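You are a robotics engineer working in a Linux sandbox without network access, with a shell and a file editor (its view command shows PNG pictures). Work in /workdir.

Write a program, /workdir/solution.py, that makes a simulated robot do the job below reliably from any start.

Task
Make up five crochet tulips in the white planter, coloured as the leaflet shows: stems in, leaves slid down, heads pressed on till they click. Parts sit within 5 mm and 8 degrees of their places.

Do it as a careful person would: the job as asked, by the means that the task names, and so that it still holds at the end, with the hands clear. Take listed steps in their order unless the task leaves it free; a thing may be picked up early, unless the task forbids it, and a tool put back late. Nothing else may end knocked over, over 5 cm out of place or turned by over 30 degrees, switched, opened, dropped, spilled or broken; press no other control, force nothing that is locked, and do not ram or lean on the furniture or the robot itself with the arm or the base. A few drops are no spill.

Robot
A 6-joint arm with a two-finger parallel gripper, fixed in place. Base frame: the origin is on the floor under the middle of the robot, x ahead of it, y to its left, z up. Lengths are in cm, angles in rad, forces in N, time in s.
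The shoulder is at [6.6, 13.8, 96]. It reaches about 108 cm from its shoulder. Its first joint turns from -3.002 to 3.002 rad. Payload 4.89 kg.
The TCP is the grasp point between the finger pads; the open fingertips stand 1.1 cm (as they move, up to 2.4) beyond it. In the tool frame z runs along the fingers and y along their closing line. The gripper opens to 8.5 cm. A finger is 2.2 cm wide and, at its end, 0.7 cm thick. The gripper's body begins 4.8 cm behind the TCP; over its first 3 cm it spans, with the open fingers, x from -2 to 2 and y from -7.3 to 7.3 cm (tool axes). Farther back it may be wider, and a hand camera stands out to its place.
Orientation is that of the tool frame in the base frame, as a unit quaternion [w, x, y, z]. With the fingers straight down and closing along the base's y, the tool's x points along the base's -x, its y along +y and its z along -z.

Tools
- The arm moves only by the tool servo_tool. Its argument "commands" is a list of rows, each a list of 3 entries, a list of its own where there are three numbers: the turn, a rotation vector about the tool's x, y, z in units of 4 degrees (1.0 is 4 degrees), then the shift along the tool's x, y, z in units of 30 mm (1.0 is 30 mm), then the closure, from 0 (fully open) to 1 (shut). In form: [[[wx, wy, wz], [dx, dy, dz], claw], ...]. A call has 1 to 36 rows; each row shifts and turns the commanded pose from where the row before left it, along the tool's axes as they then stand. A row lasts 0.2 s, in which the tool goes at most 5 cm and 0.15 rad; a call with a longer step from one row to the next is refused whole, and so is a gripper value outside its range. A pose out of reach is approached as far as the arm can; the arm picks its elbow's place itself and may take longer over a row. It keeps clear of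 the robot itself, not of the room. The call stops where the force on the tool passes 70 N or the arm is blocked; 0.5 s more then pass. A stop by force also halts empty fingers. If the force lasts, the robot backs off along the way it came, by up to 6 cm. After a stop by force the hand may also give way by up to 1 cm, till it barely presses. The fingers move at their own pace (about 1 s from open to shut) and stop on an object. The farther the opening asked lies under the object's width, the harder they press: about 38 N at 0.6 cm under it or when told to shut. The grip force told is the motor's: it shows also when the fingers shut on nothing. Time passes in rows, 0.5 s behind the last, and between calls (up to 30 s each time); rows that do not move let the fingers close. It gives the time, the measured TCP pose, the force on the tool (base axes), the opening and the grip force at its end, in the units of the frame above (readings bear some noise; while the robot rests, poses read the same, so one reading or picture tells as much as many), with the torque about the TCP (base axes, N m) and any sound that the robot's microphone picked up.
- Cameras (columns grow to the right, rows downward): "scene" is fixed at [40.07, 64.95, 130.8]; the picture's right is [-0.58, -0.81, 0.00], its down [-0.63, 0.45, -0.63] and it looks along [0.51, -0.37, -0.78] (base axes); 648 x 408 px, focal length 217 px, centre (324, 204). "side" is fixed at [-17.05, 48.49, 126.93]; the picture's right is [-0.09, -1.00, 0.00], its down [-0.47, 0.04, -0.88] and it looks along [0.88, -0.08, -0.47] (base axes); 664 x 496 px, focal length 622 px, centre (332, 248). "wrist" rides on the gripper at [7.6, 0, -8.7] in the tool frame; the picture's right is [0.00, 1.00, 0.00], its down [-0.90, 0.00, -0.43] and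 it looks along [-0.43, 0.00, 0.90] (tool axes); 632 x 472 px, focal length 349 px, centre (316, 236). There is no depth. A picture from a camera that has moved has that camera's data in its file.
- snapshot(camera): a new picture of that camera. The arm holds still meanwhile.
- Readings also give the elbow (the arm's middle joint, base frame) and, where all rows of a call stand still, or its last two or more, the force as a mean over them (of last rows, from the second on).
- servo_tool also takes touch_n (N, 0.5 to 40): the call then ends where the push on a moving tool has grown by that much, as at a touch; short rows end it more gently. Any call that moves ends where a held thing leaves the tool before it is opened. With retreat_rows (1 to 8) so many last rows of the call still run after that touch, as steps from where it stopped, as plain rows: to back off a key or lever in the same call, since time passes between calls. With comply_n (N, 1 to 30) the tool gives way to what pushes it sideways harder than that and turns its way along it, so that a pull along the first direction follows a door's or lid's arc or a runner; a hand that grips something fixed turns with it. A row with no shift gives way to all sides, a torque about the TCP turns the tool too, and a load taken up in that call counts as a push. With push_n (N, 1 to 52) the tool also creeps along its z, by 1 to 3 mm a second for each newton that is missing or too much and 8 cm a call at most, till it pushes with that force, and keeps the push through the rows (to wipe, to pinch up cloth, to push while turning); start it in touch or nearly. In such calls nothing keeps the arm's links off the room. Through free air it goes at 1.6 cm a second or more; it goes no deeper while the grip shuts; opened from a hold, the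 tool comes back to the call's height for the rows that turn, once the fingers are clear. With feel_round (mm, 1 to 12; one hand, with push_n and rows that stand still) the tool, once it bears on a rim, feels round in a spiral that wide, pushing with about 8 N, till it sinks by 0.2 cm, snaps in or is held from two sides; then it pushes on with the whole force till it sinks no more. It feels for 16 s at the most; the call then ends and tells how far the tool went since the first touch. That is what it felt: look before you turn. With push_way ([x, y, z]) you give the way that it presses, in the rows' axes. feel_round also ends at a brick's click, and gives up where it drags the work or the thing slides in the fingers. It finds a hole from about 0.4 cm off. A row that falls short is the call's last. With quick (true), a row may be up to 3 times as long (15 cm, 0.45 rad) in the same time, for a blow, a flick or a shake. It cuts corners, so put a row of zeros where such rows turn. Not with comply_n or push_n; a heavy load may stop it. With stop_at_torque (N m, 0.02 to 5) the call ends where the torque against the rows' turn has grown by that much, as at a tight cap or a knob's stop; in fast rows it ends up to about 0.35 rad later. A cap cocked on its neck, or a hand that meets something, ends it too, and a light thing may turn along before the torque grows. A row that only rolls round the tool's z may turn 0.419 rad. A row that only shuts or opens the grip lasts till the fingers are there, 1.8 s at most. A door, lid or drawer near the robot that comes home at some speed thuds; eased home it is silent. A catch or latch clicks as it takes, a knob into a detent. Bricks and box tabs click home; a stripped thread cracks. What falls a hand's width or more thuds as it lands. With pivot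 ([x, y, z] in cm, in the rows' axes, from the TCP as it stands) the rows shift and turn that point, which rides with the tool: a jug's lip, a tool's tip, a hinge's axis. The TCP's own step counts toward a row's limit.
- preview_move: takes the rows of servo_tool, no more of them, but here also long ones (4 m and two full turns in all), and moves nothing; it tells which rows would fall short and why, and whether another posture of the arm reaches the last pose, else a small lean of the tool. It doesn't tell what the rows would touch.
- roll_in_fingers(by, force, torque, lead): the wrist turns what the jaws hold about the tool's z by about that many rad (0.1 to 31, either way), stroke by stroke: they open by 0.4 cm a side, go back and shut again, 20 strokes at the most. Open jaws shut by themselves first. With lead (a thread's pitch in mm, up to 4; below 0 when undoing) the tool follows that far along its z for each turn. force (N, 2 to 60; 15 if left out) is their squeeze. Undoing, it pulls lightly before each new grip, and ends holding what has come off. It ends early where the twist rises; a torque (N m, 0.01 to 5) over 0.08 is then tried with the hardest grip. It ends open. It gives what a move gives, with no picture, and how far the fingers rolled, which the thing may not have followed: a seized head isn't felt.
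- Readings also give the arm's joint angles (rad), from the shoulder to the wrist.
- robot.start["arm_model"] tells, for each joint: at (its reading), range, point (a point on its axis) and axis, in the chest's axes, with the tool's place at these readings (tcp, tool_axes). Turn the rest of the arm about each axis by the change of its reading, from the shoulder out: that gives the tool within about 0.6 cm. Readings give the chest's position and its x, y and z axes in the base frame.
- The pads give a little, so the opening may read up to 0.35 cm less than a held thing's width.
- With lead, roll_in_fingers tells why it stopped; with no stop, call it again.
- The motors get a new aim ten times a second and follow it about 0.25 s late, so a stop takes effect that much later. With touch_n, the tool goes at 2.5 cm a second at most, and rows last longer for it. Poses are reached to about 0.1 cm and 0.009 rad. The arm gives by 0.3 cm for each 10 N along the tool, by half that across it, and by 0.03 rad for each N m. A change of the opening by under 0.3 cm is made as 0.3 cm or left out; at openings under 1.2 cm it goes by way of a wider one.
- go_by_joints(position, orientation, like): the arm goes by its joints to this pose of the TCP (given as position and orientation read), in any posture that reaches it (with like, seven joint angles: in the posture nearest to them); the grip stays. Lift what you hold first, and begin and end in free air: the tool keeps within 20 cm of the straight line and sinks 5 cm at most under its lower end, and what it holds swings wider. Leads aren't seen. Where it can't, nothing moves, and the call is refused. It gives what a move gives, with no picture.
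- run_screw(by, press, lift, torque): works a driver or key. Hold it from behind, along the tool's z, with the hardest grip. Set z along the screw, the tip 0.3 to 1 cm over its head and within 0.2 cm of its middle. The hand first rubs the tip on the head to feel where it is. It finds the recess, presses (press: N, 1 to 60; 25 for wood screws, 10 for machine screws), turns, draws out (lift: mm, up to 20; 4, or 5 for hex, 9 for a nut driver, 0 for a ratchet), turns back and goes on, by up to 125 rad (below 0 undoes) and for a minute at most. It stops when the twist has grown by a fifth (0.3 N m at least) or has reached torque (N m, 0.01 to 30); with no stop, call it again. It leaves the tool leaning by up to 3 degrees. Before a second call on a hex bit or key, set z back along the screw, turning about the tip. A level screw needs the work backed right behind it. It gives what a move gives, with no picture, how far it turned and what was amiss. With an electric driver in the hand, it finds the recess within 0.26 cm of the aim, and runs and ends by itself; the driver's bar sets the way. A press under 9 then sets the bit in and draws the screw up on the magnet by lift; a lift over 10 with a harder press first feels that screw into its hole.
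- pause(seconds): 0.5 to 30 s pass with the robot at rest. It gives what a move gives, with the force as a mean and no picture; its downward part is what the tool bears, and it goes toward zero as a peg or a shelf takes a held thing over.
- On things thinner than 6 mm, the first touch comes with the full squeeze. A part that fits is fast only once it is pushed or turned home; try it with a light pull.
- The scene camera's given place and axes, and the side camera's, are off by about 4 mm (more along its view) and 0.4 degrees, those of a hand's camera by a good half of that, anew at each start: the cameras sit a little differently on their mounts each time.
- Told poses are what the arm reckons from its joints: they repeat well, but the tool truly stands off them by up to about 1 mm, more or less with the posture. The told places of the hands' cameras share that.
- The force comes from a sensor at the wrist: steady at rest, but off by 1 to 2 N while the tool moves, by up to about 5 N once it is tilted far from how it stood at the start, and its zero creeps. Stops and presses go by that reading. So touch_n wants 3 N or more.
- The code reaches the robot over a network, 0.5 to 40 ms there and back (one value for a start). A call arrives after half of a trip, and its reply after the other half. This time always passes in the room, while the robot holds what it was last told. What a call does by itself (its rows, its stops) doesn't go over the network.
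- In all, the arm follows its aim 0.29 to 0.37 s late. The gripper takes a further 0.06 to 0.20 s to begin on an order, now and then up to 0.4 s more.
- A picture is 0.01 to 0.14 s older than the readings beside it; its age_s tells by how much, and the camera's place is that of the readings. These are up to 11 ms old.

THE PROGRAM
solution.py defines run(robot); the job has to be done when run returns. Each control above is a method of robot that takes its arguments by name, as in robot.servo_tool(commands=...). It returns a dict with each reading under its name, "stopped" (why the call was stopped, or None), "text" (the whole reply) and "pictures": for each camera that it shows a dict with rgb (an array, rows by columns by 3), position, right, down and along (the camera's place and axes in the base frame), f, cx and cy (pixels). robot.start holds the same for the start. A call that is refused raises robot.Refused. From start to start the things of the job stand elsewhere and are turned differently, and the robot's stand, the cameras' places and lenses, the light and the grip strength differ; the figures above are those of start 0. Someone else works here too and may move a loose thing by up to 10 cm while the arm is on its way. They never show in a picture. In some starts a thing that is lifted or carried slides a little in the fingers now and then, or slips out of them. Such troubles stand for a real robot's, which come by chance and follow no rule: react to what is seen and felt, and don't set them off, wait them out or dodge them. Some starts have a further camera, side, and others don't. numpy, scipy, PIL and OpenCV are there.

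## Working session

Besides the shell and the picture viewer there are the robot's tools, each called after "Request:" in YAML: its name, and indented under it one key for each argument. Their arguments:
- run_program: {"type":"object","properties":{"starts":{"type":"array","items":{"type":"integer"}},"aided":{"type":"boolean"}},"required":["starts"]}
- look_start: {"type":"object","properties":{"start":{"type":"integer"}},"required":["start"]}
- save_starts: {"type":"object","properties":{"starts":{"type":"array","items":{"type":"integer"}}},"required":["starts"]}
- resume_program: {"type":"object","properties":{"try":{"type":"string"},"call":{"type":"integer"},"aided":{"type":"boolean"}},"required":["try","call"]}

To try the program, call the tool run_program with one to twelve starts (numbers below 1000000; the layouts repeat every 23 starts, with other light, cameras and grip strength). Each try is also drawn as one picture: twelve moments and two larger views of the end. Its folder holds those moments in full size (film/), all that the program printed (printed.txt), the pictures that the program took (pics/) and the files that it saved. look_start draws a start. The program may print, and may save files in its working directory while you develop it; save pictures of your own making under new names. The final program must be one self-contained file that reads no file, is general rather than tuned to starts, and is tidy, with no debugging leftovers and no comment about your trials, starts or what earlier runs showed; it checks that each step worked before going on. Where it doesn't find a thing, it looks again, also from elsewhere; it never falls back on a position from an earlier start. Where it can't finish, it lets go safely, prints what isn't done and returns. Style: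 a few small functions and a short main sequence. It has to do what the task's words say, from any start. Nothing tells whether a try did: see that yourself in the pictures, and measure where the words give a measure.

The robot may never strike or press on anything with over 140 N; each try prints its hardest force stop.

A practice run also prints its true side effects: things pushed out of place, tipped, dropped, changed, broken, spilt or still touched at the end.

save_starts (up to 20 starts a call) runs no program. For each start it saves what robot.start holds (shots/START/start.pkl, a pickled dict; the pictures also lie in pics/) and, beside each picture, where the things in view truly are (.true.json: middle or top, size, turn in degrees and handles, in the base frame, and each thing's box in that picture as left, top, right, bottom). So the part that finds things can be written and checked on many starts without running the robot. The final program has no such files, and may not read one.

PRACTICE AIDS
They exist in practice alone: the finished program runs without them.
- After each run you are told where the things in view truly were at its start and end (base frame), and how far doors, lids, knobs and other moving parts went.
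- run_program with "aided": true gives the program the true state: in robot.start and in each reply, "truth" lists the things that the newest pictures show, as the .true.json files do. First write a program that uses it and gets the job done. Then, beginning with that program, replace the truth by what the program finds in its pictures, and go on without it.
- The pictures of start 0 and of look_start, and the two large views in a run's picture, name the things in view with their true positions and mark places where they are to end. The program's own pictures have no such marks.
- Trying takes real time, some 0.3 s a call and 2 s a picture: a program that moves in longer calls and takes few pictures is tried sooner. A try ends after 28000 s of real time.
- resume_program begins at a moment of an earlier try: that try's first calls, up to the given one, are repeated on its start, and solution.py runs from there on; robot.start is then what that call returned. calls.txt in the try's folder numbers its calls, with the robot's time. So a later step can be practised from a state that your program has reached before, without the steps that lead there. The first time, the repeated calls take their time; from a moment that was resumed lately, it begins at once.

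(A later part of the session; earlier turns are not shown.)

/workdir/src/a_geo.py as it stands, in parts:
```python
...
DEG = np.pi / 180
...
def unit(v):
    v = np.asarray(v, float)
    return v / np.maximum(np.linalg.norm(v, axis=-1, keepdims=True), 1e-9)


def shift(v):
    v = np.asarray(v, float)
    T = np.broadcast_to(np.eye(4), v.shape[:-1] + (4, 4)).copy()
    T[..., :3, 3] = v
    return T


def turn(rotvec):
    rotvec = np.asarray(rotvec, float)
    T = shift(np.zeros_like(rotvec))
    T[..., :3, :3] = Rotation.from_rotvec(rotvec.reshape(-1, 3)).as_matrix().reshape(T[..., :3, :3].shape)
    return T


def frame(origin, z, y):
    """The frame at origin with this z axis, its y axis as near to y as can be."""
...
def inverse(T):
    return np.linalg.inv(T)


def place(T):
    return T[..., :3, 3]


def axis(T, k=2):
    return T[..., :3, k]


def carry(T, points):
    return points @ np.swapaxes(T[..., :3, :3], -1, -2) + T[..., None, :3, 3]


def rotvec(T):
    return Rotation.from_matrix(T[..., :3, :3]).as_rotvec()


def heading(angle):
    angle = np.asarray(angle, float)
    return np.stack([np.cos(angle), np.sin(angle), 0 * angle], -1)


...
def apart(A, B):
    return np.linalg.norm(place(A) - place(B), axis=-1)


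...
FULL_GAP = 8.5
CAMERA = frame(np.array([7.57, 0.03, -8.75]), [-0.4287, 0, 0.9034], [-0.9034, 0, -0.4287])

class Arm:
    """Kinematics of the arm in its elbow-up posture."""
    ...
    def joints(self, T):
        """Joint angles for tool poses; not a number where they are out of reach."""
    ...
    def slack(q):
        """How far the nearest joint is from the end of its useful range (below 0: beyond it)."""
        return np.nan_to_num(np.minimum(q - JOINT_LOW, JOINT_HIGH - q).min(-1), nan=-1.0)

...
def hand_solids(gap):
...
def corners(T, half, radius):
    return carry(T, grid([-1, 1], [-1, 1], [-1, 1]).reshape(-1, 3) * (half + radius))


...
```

View /workdir/v/sheet.png

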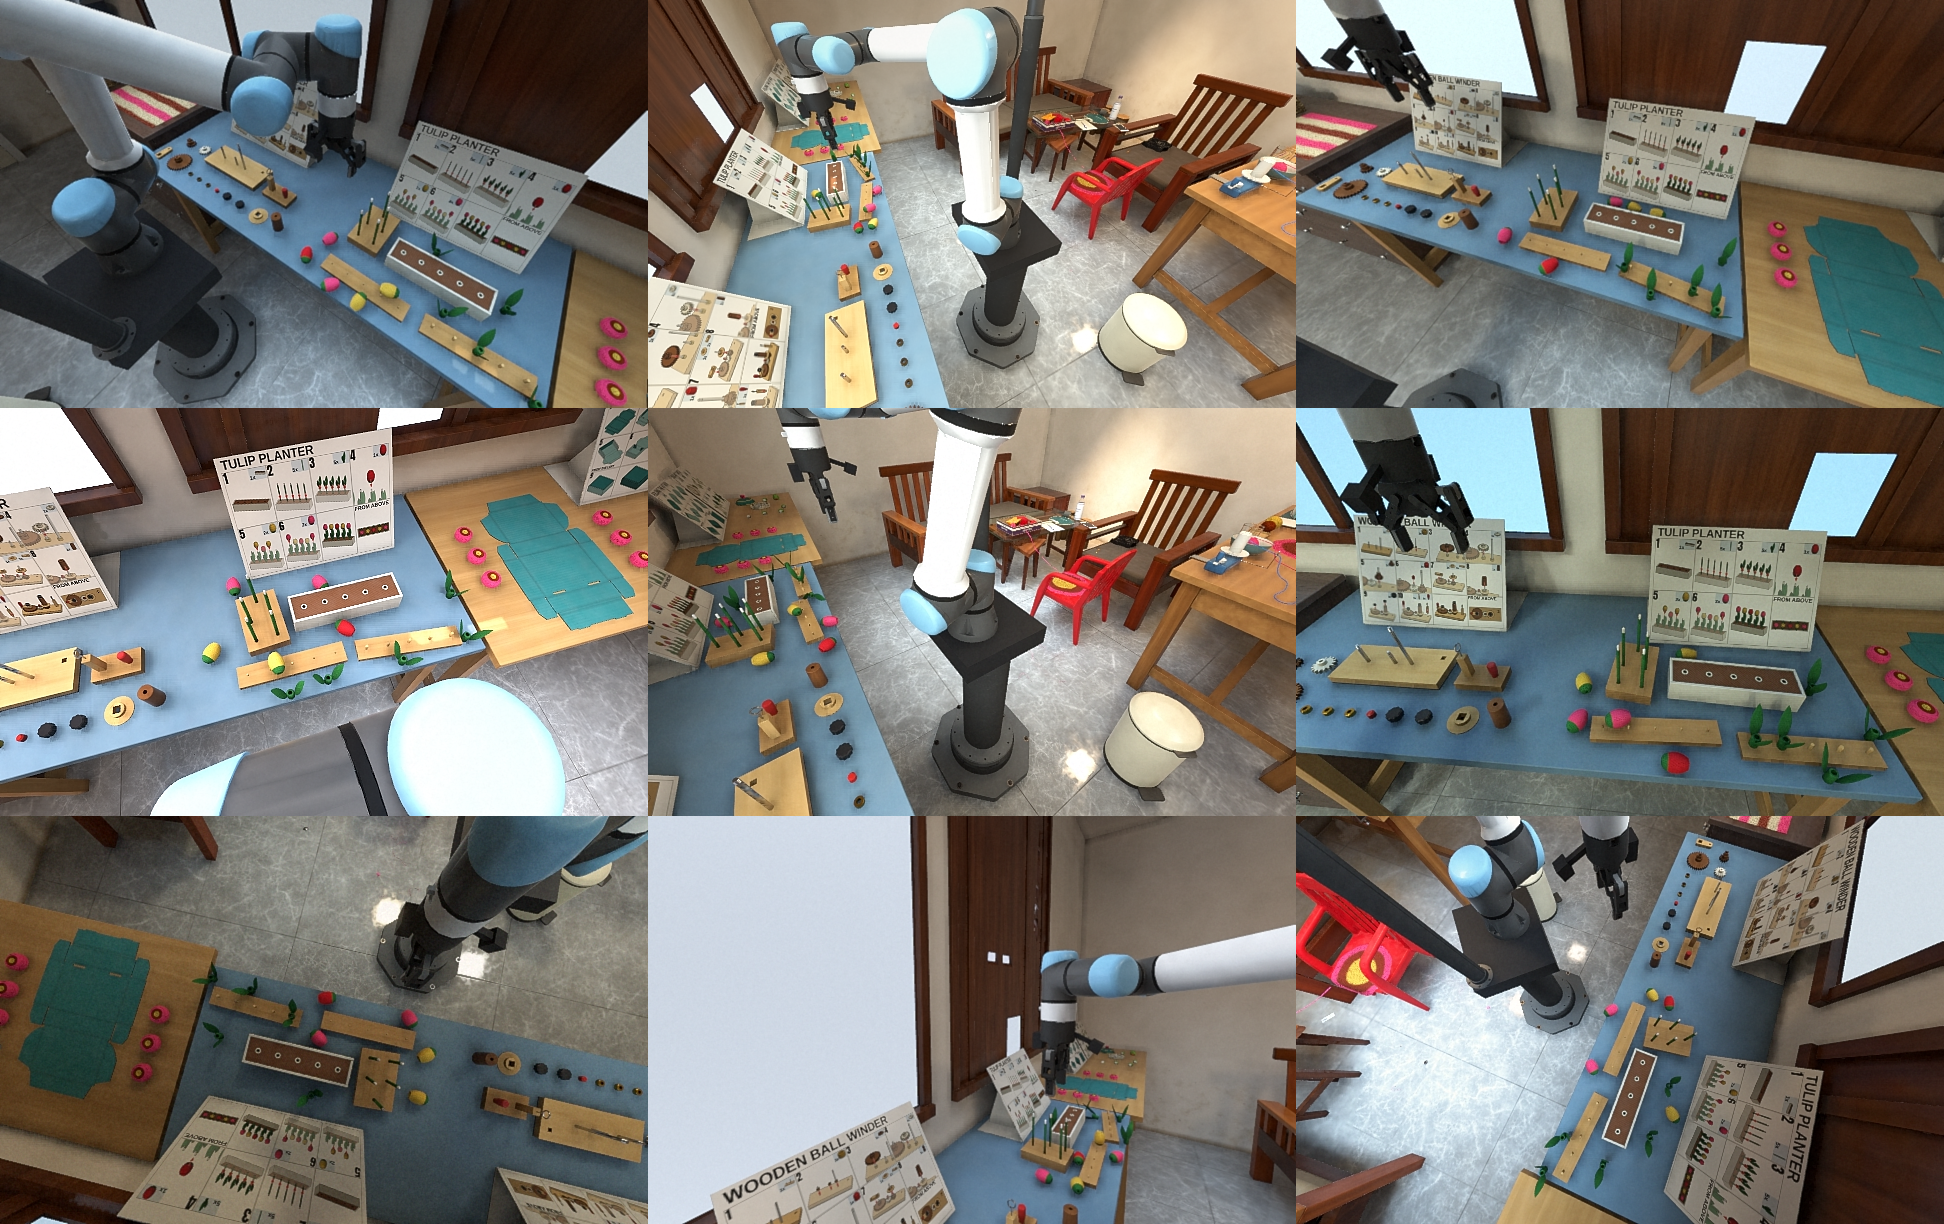

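```bash
cd /workdir && sed -i 's/CAMERA = frame(np.array(\[7.57, 0.03, -8.75\]), \[-0.4287, 0, 0.9034\], \[-0.9034, 0, -0.4287\])/CAMERA = frame(np.array([7.58, 0.0, -8.72]), [-0.4303, 0, 0.9027], [-0.9027, 0, -0.4303])/' src/a_geo.py && cat > src/c_view.py <<'E'

# ---------------------------------------------------------------- pictures

OTHER, TABLE, GREEN, PINK, RED, YELLOW, WOOD, SOIL, PALE, HIDDEN = range(10)
PITCH, SOIL_TOP = 5.2, 5.3
HOLES = np.outer(np.arange(-2, 3), PITCH * X) + SOIL_TOP * Z


class Lens:
    """What is learnt about a camera: how it sits on its mount, and its colour cast."""

    def __init__(self):
        self.mount = np.eye(4)
        self.cast = np.zeros(2)


def chroma(rgb):
    """Logarithms of red and of blue over green."""
    smooth = np.log(cv2.GaussianBlur(rgb.astype(np.float32), (0, 0), 0.7) + 3)
    return smooth[..., ::2] - smooth[..., 1:2]


def colour_labels(rgb, cast):
    r, b = np.moveaxis(chroma(rgb) - cast, -1, 0)
    warm = (r > 0.1) & (b < -0.15)
    rules = ((GREEN, (r < -0.33) & (b < -0.25) & (r + b < -0.75)),
             (PINK, (r > 0.5) & (b > 0.23 * r) & (b > 0.17)), (RED, (r > 0.95) & (b > -0.2)),
             (YELLOW, (b < -0.55) & (r > -0.1) & (r < -0.31 * b - 0.03)),
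             (SOIL, warm & (r > 0.25) & (r > -0.8 * b)), (WOOD, warm & (b < -0.25)),
             (TABLE, (r < -0.13) & (r > -0.6) & (b > -0.3 * r) & (b < 0.5)),
             (PALE, (np.abs(r) < 0.25) & (np.abs(b) < 0.35)))
    return np.select([rule for _, rule in rules], [label for label, _ in rules], OTHER).astype(np.uint8)


def pixels(image, uv):
    """Bilinear samples of an image."""
    flat = uv.reshape(-1, 1, 2).astype(np.float32)
    parts = [cv2.remap(image, flat[k:k + 30000], None, cv2.INTER_LINEAR, borderMode=cv2.BORDER_REPLICATE)
             for k in range(0, len(flat), 30000)]
    return np.concatenate(parts).reshape(uv.shape[:-1] + image.shape[2:])


class View:
    """One picture, with its camera and, for the hand camera, the hand that is in it."""

    def __init__(self, picture, lens, gap=None):
        self.rgb, self.lens, self.f = np.asarray(picture["rgb"]), lens, picture["f"]
        self.centre = np.array([picture["cx"], picture["cy"]]) - 0.5
        self.told = frame(np.asarray(picture["position"], float), picture["along"], picture["down"])
        self.tool = self.told @ inverse(CAMERA)
        self.hand = [] if gap is None else [(self.tool @ T, h, r) for T, h, r in hand_solids(gap)[:10]]
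        self.relabel()

    @property
    def camera(self):
        return self.told @ self.lens.mount

    def relabel(self):
        self.labels = colour_labels(self.rgb, self.lens.cast)
        covered = cv2.dilate(self.mask([corners(*body) for body in self.hand]), np.ones((9, 9))) > 0
        self.labels[covered & ~np.isin(self.labels, (GREEN, PINK, RED, YELLOW))] = HIDDEN

    def project(self, points):
        camera = self.camera
        local = (points - place(camera)) @ camera[:3, :3]
        return local[..., :2] / np.maximum(local[..., 2:], 0.5) * self.f + self.centre

    def rays(self, uv):
        return unit(np.concatenate([(uv - self.centre) / self.f, np.ones_like(uv[..., :1])], -1)) @ self.camera[:3, :3].T

    def on_level(self, uv, height):
        """Where the rays through these pixels meet a level plane."""
        eye, rays = place(self.camera), self.rays(uv)
        return eye + rays * (height - eye[2]) / np.minimum(rays[..., 2:], -1e-3)

    def label_at(self, uv):
        column, row = np.moveaxis(np.rint(np.clip(uv, -9, 9999)).astype(int), -1, 0)
        rows, columns = self.labels.shape
        inside = (column >= 0) & (column < columns) & (row >= 0) & (row < rows)
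        return np.where(inside, self.labels[row * inside, column * inside], HIDDEN)

    def label_of(self, points):
        return self.label_at(self.project(points))

    def mask(self, clouds):
        """The pixels that these convex point clouds cover."""
        image = np.zeros(self.rgb.shape[:2], np.uint8)
        for cloud in clouds:
            uv = np.clip(self.project(cloud), -3000, 3000)
            cv2.fillConvexPoly(image, cv2.convexHull(np.rint(uv * 8).astype(np.int32)), 1, shift=3)
        return image


def find_rings(view):
    """Pixel centres of the white rings round the holes in the brown soil."""
    rgb = view.rgb.astype(np.float32)
    blue = cv2.GaussianBlur(rgb[..., 2], (0, 0), 0.6)
    relief = cv2.morphologyEx(blue, cv2.MORPH_TOPHAT, np.ones((13, 13)))
    bright = (relief > 0.45 * cv2.dilate(relief, np.ones((7, 7)))) & (relief > 12)
    contours, nesting = cv2.findContours(bright.astype(np.uint8), cv2.RETR_CCOMP, cv2.CHAIN_APPROX_NONE)
    found = []
    for k, contour in enumerate(contours):
        if nesting[0, k, 2] < 0 or nesting[0, k, 3] >= 0 or not 16 < len(contour) < 160:
            continue
        _, size, _ = cv2.fitEllipse(contour)
        if abs(cv2.contourArea(contour) / (np.pi * size[0] * size[1] / 4) - 1) > 0.1 or min(size) < 0.35 * max(size):
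            continue
        disc = cv2.drawContours(np.zeros(blue.shape, np.uint8), [contour], 0, 1, -1)
        wide = cv2.dilate(disc, np.ones((5, 5)))
        soil = np.median(rgb[cv2.dilate(wide, np.ones((5, 5))) > wide], 0)
        white = np.percentile(blue[disc > 0], 85)
        if soil[0] > 1.15 * soil[1] and soil[0] > 1.35 * soil[2] and white > 1.5 * soil[2]:
            weight = np.maximum(np.clip((blue - soil[2]) / (white - soil[2]), 0, 1) * wide, cv2.erode(disc, None))
            found.append(ndimage.center_of_mass(weight)[::-1])
    return np.reshape(found, (-1, 2))


def level_pose(x):
    return shift(x[:3]) @ turn(x[3] * Z)


def planter_from_rings(view):
    """The planter's pose from a picture that shows all five of its holes, or None."""
    rings = find_rings(view)
    for ends in itertools.combinations(rings, 2):
        a, b = view.on_level(np.array(ends), place(view.camera)[2] - 1)
        scale = 4 * PITCH / np.linalg.norm(b - a)
        middle = place(view.camera) + scale * ((a + b) / 2 - place(view.camera))
        pose = level_pose(np.append(middle - SOIL_TOP * Z, np.arctan2(*(b - a)[1::-1])))
        misses = np.linalg.norm(view.project(carry(pose, HOLES))[:, None] - rings, axis=-1).min(1)
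        if misses.max() < 2 and 10 < scale < 70:
            return pose if axis(pose, 1) @ middle > 0 else pose @ turn(np.pi * Z)
    return None


def calibrate(views, planter):
    """Fits the camera's mount and the planter's pose to the holes as seen from several sides."""
    lens, sightings = views[0].lens, []
    for view in views:
        for ring in find_rings(view):
            misses = np.linalg.norm(view.project(carry(planter, HOLES)) - ring, axis=-1)
            if misses.min() < 16:
                sightings.append((view, misses.argmin(), ring))

    def errors(x):
        lens.mount = shift(x[4:7]) @ turn(x[7:])
        holes = carry(planter @ level_pose(x), HOLES)
        return np.concatenate([(view.project(holes[k]) - ring) / 0.4 for view, k, ring in sightings]
                              + [x[4:7] / 0.2, x[7:] / 0.004])

    best = least_squares(errors, np.zeros(10), loss="soft_l1", f_scale=2.0).x
    errors(best)
    return planter @ level_pose(best)

E
cat > src/survey_only.py <<'E'
def told_pose(r):
    w,x,y,z=r['orientation']; return shift(r['position'])@turn(Rotation.from_quat([x,y,z,w]).as_rotvec())
def run(robot):
    import pickle
    arm=Arm(robot.start); st={'r':robot.start}; lens=Lens(); log=[]
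    def go(T):
        q0=np.delete(st['r']['joint angles'],2); q1=arm.joints(T); A=told_pose(st['r'])
        n=int(np.ceil(max(np.abs(q1-q0).sum()/0.11,apart(A,T)/2.5)))
        P=arm.pose(q0+np.linspace(0,1,n+1)[:,None]*(q1-q0)); D=inverse(P[:-1])@P[1:]
        rows=[[list(w/(4*DEG)),list(d/3),0] for w,d in zip(rotvec(D),place(D))]
        for i in range(0,n,36): st['r']=robot.servo_tool(commands=rows[i:i+36])
        if apart(told_pose(st['r']),T)>0.5 or st['r']['stopped']: print('short',st['r']['stopped'],q1)
    def look(eye,target,want=None):
        best=None
        q0=np.delete(st['r']['joint angles'],2)
        for pull in (0,4,8,12,16,24):
            e=eye-pull*unit(eye*[1,1,0])
            T=frame(e,target-e,heading(np.arange(24)*15*DEG))@inverse(CAMERA)
            q=arm.joints(T); cost=np.abs(q-q0).sum(-1) if want is None else np.abs(q[:,5]-want)
            cost[~(arm.slack(q)>0.08)]=np.inf
            if np.isfinite(cost.min()): break
        go(T[cost.argmin()]); r=robot.snapshot(camera='wrist')
        log.append((r['pictures']['wrist'],st['r']))
        return View(r['pictures']['wrist'],lens,st['r']['finger_gap'])
    v=View(robot.start['pictures']['scene'],Lens())
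    P=v.on_level(np.argwhere(v.labels==GREEN)[:,::-1].astype(float),79.)
    P=P[(np.hypot(P[:,0],P[:,1])<115)&(np.hypot(P[:,0],P[:,1])>35)]
    g=np.mean(P,0); print('guess',g.round(1),len(P))
    v=look(g+38*Z-18*unit(g*[1,1,0]),g)
    pl=planter_from_rings(v); print(place(pl).round(2))
    views=[v]
    for eye,t,w in (([-40,-24,36],[-30,-4,0],None),([-16,-28,36],[-14,-8,0],None),([6,-28,36],[6,-8,0],None),([26,-24,36],[16,-8,0],None),
                    ([24,-2,38],[16,-8,0],1.6),([4,2,36],[2,0,0],2.8),([-18,0,38],[-16,-4,0],2.8),([-40,-2,38],[-30,-6,0],1.0),
                    ([-10,-2,32],[0,0,5],-1.5),([0,-14,30],[0,0,5],0)):
        views.append(look(carry(pl,np.array([eye],float))[0],carry(pl,np.array([t],float))[0],w))
    pl=calibrate(views,pl); print(place(pl).round(2),place(lens.mount).round(3),rotvec(lens.mount).round(4))
    pickle.dump(dict(log=log,planter=pl,mount=lens.mount,start=robot.start),open('survey.pkl','wb'))
E
cat src/a_geo.py src/c_view.py src/survey_only.py > solution.py
```

```text
(no output)
```

Request:
run_program:
  starts: [5]

```text
start 5: the program ran to its end; ended at 73 s after 25 calls; force stops 0; side effects: none; picture: runs/010_start5/film.png
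truly, at the start (base frame, cm): white planter middle [63.9, -70.2, 76.7], turned -66.0 degrees; tulip stem middle [59.4, -46.5, 81.5], turned -176.0 degrees; leaf pair middle [47.6, -75.0, 79.5], turned -8.0 degrees; tulip stem middle [59.8, -51.6, 81.5], turned -176.0 degrees; leaf pair middle [40.3, -78.5, 76.0], turned 171.0 degrees; tulip stem middle [64.6, -46.1, 81.5], turned -176.0 degrees; leaf pair middle [47.0, -88.2, 79.5], turned -9.0 degrees; tulip stem middle [65.0, -51.3, 81.5], turned -176.0 degrees; leaf pair middle [42.1, -97.0, 79.5], turned -28.0 degrees; tulip stem middle [70.0, -48.3, 81.5], turned -176.0 degrees; leaf pair middle [58.2, -91.9, 78.1], turned 120.0 degrees; pink tulip head middle [57.1, -35.1, 75.8], turned -171.0 degrees; yellow tulip head middle [48.3, -32.8, 75.8], turned 126.0 degrees; red tulip head middle [43.1, -33.8, 75.8], turned 17.0 degrees; yellow tulip head middle [42.9, -51.1, 75.8], turned -134.0 degrees; pink tulip head middle [42.8, -59.5, 75.8], turned -34.0 degrees
truly, at the end (base frame, cm): white planter middle [63.9, -70.2, 76.7], turned -66.0 degrees; tulip stem middle [59.4, -46.5, 81.5], turned -176.0 degrees; leaf pair middle [47.6, -75.0, 79.5], turned -8.0 degrees; tulip stem middle [59.8, -51.6, 81.5], turned -176.0 degrees; leaf pair middle [40.3, -78.5, 76.0], turned 171.0 degrees; tulip stem middle [64.6, -46.1, 81.5], turned -176.0 degrees; leaf pair middle [47.0, -88.2, 79.5], turned -9.0 degrees; tulip stem middle [65.0, -51.3, 81.5], turned -176.0 degrees; leaf pair middle [42.1, -97.0, 79.5], turned -28.0 degrees; tulip stem middle [70.0, -48.3, 81.5], turned -176.0 degrees; leaf pair middle [58.2, -91.9, 78.1], turned 120.0 degrees; pink tulip head middle [57.1, -35.1, 75.8], turned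 -171.0 degrees; yellow tulip head middle [48.3, -32.8, 75.8], turned 126.0 degrees; red tulip head middle [43.1, -33.8, 75.8], turned 17.0 degrees; yellow tulip head middle [42.9, -51.1, 75.8], turned -134.0 degrees; pink tulip head middle [42.8, -59.5, 75.8], turned -34.0 degrees
guess [ 46.7 -78.9  79. ] 921
[ 64.01 -70.28  74.03]
[ 64.01 -70.18  73.97] [-0.073 -0.073 -0.073] [-0.0022  0.0035  0.0031]
```

```bash
ls /workdir/runs
```

```text
002_start1
004_start0
005_start0
006_start0
007_start0
008_start0
009_start0
010_start5
```

Request:
run_program:
  starts: [6,9,14,16,18]

```text
start 6: the program crashed; ended at 3 s after 2 calls; force stops 0; side effects: none; picture: runs/011_start6/film.png
truly, at the start (base frame, cm): white planter middle [54.5, -60.5, 76.7], turned -90.0 degrees; tulip stem middle [50.8, -35.9, 81.5], turned -180.0 degrees; leaf pair middle [56.8, -78.0, 78.1], turned -4.0 degrees; tulip stem middle [50.8, -41.1, 81.5], turned -180.0 degrees; leaf pair middle [35.1, -76.1, 76.0], turned -164.0 degrees; tulip stem middle [56.0, -35.9, 81.5], turned -180.0 degrees; leaf pair middle [64.9, -59.1, 78.1], turned 127.0 degrees; tulip stem middle [56.0, -41.1, 81.5], turned 180.0 degrees; leaf pair middle [49.7, -87.7, 78.1], turned -33.0 degrees; tulip stem middle [61.2, -38.5, 81.5], turned -180.0 degrees; leaf pair middle [34.7, -83.9, 75.2], turned -97.0 degrees; pink tulip head middle [42.6, -25.6, 75.8], turned -104.0 degrees; yellow tulip head middle [40.6, -47.2, 77.2], turned -27.0 degrees; red tulip head middle [47.3, -24.7, 75.8], turned 50.0 degrees; yellow tulip head middle [62.6, -51.1, 75.8], turned 105.0 degrees; pink tulip head middle [36.9, -40.6, 75.8], turned -107.0 degrees
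truly, at the end (base frame, cm): white planter middle [54.5, -60.5, 76.7], turned -90.0 degrees; tulip stem middle [50.8, -35.9, 81.5], turned -180.0 degrees; leaf pair middle [56.8, -78.0, 78.1], turned -4.0 degrees; tulip stem middle [50.8, -41.1, 81.5], turned -180.0 degrees; leaf pair middle [35.1, -76.1, 76.0], turned -164.0 degrees; tulip stem middle [56.0, -35.9, 81.5], turned -180.0 degrees; leaf pair middle [64.9, -59.1, 78.1], turned 127.0 degrees; tulip stem middle [56.0, -41.1, 81.5], turned 180.0 degrees; leaf pair middle [49.7, -87.7, 78.1], turned -33.0 degrees; tulip stem middle [61.2, -38.5, 81.5], turned -180.0 degrees; leaf pair middle [34.7, -83.9, 75.2], turned -97.0 degrees; pink tulip head middle [42.6, -25.6, 75.8], turned -104.0 degrees; yellow tulip head middle [40.6, -47.2, 77.2], turned -27.0 degrees; red tulip head middle [47.3, -24.7, 75.8], turned 50.0 degrees; yellow tulip head middle [62.6, -51.1, 75.8], turned 105.0 degrees; pink tulip head middle [36.9, -40.6, 75.8], turned -107.0 degrees
guess [ 50.5 -67.   79. ] 1253
Traceback (most recent call last):
  File "solution.py", line 409, in run
    pl=planter_from_rings(v); print(place(pl).round(2))
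                                    ~~~~~^^^^
  File "solution.py", line 57, in place
    return T[..., :3, 3]
           ~^^^^^^^^^^^^
TypeError: 'NoneType' object is not subscriptable

start 9: the program ran to its end; ended at 69 s after 25 calls; force stops 0; side effects: none; picture: runs/011_start9/film.png
truly, at the start (base frame, cm): white planter middle [59.5, -65.5, 76.7], turned -90.0 degrees; tulip stem middle [54.7, -42.3, 81.5], turned -176.0 degrees; leaf pair middle [40.7, -47.3, 78.1], turned -89.0 degrees; tulip stem middle [55.1, -47.5, 81.5], turned -176.0 degrees; leaf pair middle [41.5, -74.2, 78.1], turned 37.0 degrees; tulip stem middle [59.9, -41.9, 81.5], turned -176.0 degrees; leaf pair middle [41.7, -56.2, 78.1], turned -84.0 degrees; tulip stem middle [60.3, -47.1, 81.5], turned -176.0 degrees; leaf pair middle [55.2, -93.0, 78.1], turned -162.0 degrees; tulip stem middle [65.3, -44.1, 81.5], turned -176.0 degrees; leaf pair middle [43.0, -91.0, 78.1], turned -129.0 degrees; pink tulip head middle [67.0, -61.2, 75.8], turned -158.0 degrees; yellow tulip head middle [55.0, -31.4, 75.8], turned 141.0 degrees; red tulip head middle [53.0, -63.6, 75.8], turned -48.0 degrees; yellow tulip head middle [47.9, -45.8, 77.2], turned 98.0 degrees; pink tulip head middle [72.1, -39.0, 75.8], turned -178.0 degrees
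truly, at the end (base frame, cm): white planter middle [59.5, -65.5, 76.7], turned -90.0 degrees; tulip stem middle [54.7, -42.3, 81.5], turned -176.0 degrees; leaf pair middle [40.7, -47.3, 78.1], turned -89.0 degrees; tulip stem middle [55.1, -47.5, 81.5], turned -176.0 degrees; leaf pair middle [41.5, -74.2, 78.1], turned 37.0 degrees; tulip stem middle [59.9, -41.9, 81.5], turned -176.0 degrees; leaf pair middle [41.7, -56.2, 78.1], turned -84.0 degrees; tulip stem middle [60.3, -47.1, 81.5], turned -176.0 degrees; leaf pair middle [55.2, -93.0, 78.1], turned -162.0 degrees; tulip stem middle [65.3, -44.1, 81.5], turned -176.0 degrees; leaf pair middle [43.0, -91.0, 78.1], turned -129.0 degrees; pink tulip head middle [67.0, -61.2, 75.8], turned -158.0 degrees; yellow tulip head middle [55.0, -31.4, 75.8], turned 141.0 degrees; red tulip head middle [53.0, -63.6, 75.8], turned -48.0 degrees; yellow tulip head middle [47.9, -45.8, 77.2], turned 98.0 degrees; pink tulip head middle [72.1, -39.0, 75.8], turned -178.0 degrees
guess [ 48.4 -63.   79. ] 1206
[ 59.14 -65.36  74.44]
[ 59.5  -65.51  73.91] [-0.064  0.2    0.647] [-0.0003  0.0005 -0.0022]

start 14: the program ran to its end; ended at 61 s after 23 calls; force stops 0; side effects: none; picture: runs/011_start14/film.png
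truly, at the start (base frame, cm): white planter middle [45.5, 69.5, 76.7], turned 0.0 degrees; tulip stem middle [22.2, 64.4, 81.5], turned -86.0 degrees; leaf pair middle [50.1, 58.7, 79.5], turned 88.0 degrees; tulip stem middle [27.4, 64.7, 81.5], turned -86.0 degrees; leaf pair middle [40.2, 77.7, 78.1], turned 39.0 degrees; tulip stem middle [21.9, 69.5, 81.5], turned -86.0 degrees; leaf pair middle [74.0, 53.4, 78.1], turned -120.0 degrees; tulip stem middle [27.1, 69.9, 81.5], turned -86.0 degrees; leaf pair middle [62.8, 54.2, 78.1], turned -138.0 degrees; tulip stem middle [24.2, 74.9, 81.5], turned -86.0 degrees; leaf pair middle [68.0, 68.4, 78.1], turned -51.0 degrees; pink tulip head middle [19.0, 52.0, 75.8], turned 134.0 degrees; yellow tulip head middle [12.7, 60.4, 75.8], turned -141.0 degrees; red tulip head middle [42.1, 51.5, 75.8], turned -163.0 degrees; yellow tulip head middle [12.7, 71.8, 75.8], turned 174.0 degrees; pink tulip head middle [41.9, 62.7, 75.8], turned 61.0 degrees
truly, at the end (base frame, cm): white planter middle [45.5, 69.5, 76.7], turned 0.0 degrees; tulip stem middle [22.2, 64.4, 81.5], turned -86.0 degrees; leaf pair middle [50.1, 58.7, 79.5], turned 88.0 degrees; tulip stem middle [27.4, 64.7, 81.5], turned -86.0 degrees; leaf pair middle [40.2, 77.7, 78.1], turned 39.0 degrees; tulip stem middle [21.9, 69.5, 81.5], turned -86.0 degrees; leaf pair middle [74.0, 53.4, 78.1], turned -120.0 degrees; tulip stem middle [27.1, 69.9, 81.5], turned -86.0 degrees; leaf pair middle [62.8, 54.2, 78.1], turned -138.0 degrees; tulip stem middle [24.2, 74.9, 81.5], turned -86.0 degrees; leaf pair middle [68.0, 68.4, 78.1], turned -51.0 degrees; pink tulip head middle [19.0, 52.0, 75.8], turned 134.0 degrees; yellow tulip head middle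 [12.7, 60.4, 75.8], turned -141.0 degrees; red tulip head middle [42.1, 51.5, 75.8], turned -163.0 degrees; yellow tulip head middle [12.7, 71.8, 75.8], turned 174.0 degrees; pink tulip head middle [41.9, 62.7, 75.8], turned 61.0 degrees
guess [56.5 63.  79. ] 752
[45.26 69.73 73.78]
[45.46 69.54 73.89] [ 0.086  0.137 -0.173] [-0.0036 -0.0033 -0.0022]

start 16: the program ran to its end; ended at 71 s after 25 calls; force stops 0; side effects: none; picture: runs/011_start16/film.png
truly, at the start (base frame, cm): white planter middle [53.9, -58.2, 76.7], turned 90.0 degrees; tulip stem middle [51.1, -33.2, 81.5], turned 179.0 degrees; leaf pair middle [46.9, -69.2, 76.6], turned 98.0 degrees; tulip stem middle [51.0, -38.4, 81.5], turned 179.0 degrees; leaf pair middle [62.8, -57.4, 78.1], turned -9.0 degrees; tulip stem middle [56.3, -33.3, 81.5], turned 179.0 degrees; leaf pair middle [41.8, -85.3, 76.1], turned -68.0 degrees; tulip stem middle [56.2, -38.5, 81.5], turned 179.0 degrees; leaf pair middle [36.5, -72.4, 78.1], turned -168.0 degrees; tulip stem middle [61.5, -36.0, 81.5], turned 179.0 degrees; leaf pair middle [52.7, -78.3, 78.1], turned -139.0 degrees; pink tulip head middle [46.2, -22.9, 75.8], turned 75.0 degrees; yellow tulip head middle [40.4, -49.5, 77.2], turned -38.0 degrees; red tulip head middle [53.9, -22.3, 75.8], turned -176.0 degrees; yellow tulip head middle [37.8, -43.2, 75.9], turned -161.0 degrees; pink tulip head middle [39.9, -21.4, 75.8], turned -131.0 degrees
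truly, at the end (base frame, cm): white planter middle [53.9, -58.2, 76.7], turned 90.0 degrees; tulip stem middle [51.1, -33.2, 81.5], turned 179.0 degrees; leaf pair middle [46.9, -69.2, 76.6], turned 98.0 degrees; tulip stem middle [51.0, -38.4, 81.5], turned 179.0 degrees; leaf pair middle [62.8, -57.4, 78.1], turned -9.0 degrees; tulip stem middle [56.3, -33.3, 81.5], turned 179.0 degrees; leaf pair middle [41.8, -85.3, 76.1], turned -68.0 degrees; tulip stem middle [56.2, -38.5, 81.5], turned 179.0 degrees; leaf pair middle [36.5, -72.4, 78.1], turned -168.0 degrees; tulip stem middle [61.5, -36.0, 81.5], turned 179.0 degrees; leaf pair middle [52.7, -78.3, 78.1], turned -139.0 degrees; pink tulip head middle [46.2, -22.9, 75.8], turned 75.0 degrees; yellow tulip head middle [40.4, -49.5, 77.2], turned -38.0 degrees; red tulip head middle [53.9, -22.3, 75.8], turned -176.0 degrees; yellow tulip head middle [37.8, -43.2, 75.9], turned -161.0 degrees; pink tulip head middle [39.9, -21.4, 75.8], turned -131.0 degrees
guess [ 47.5 -66.   79. ] 569
[ 53.78 -58.33  73.55]
[ 53.83 -58.32  73.92] [-0.233  0.013 -0.364] [-0.0011  0.0016  0.0007]

start 18: the program ran to its end; ended at 66 s after 25 calls; force stops 0; side effects: none; picture: runs/011_start18/film.png
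truly, at the start (base frame, cm): white planter middle [64.5, -60.5, 76.7], turned -90.0 degrees; tulip stem middle [61.4, -36.3, 81.5], turned 178.0 degrees; leaf pair middle [44.5, -63.3, 78.1], turned 65.0 degrees; tulip stem middle [61.2, -41.5, 81.5], turned 178.0 degrees; leaf pair middle [63.0, -80.8, 78.1], turned -162.0 degrees; tulip stem middle [66.6, -36.6, 81.5], turned 178.0 degrees; leaf pair middle [59.9, -77.9, 76.1], turned 81.0 degrees; tulip stem middle [66.3, -41.8, 81.5], turned 178.0 degrees; leaf pair middle [70.6, -59.7, 78.1], turned 90.0 degrees; tulip stem middle [71.7, -39.4, 81.5], turned 178.0 degrees; leaf pair middle [48.1, -80.7, 78.1], turned 30.0 degrees; pink tulip head middle [63.6, -26.9, 75.8], turned 165.0 degrees; yellow tulip head middle [52.5, -54.6, 77.8], turned 180.0 degrees; red tulip head middle [56.8, -41.7, 75.8], turned 10.0 degrees; yellow tulip head middle [54.5, -28.2, 75.8], turned 109.0 degrees; pink tulip head middle [46.5, -49.2, 75.8], turned 59.0 degrees
truly, at the end (base frame, cm): white planter middle [64.5, -60.5, 76.7], turned -90.0 degrees; tulip stem middle [61.4, -36.3, 81.5], turned 178.0 degrees; leaf pair middle [44.5, -63.3, 78.1], turned 65.0 degrees; tulip stem middle [61.2, -41.5, 81.5], turned 178.0 degrees; leaf pair middle [63.0, -80.8, 78.1], turned -162.0 degrees; tulip stem middle [66.6, -36.6, 81.5], turned 178.0 degrees; leaf pair middle [59.9, -77.9, 76.1], turned 81.0 degrees; tulip stem middle [66.3, -41.8, 81.5], turned 178.0 degrees; leaf pair middle [70.6, -59.7, 78.1], turned 90.0 degrees; tulip stem middle [71.7, -39.4, 81.5], turned 178.0 degrees; leaf pair middle [48.1, -80.7, 78.1], turned 30.0 degrees; pink tulip head middle [63.6, -26.9, 75.8], turned 165.0 degrees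; yellow tulip head middle [52.5, -54.6, 77.8], turned 180.0 degrees; red tulip head middle [56.8, -41.7, 75.8], turned 10.0 degrees; yellow tulip head middle [54.5, -28.2, 75.8], turned 109.0 degrees; pink tulip head middle [46.5, -49.2, 75.8], turned 59.0 degrees
guess [ 52.  -45.5  79. ] 350
[ 64.89 -60.73  73.35]
[ 64.46 -60.52  73.94] [ 0.176 -0.123 -0.626] [ 0.0007 -0.0039  0.0032]
```

```bash
ls /workdir/runs
```

```text
002_start1
004_start0
005_start0
006_start0
007_start0
008_start0
009_start0
010_start5
011_start14
011_start16
011_start18
011_start6
011_start9
```

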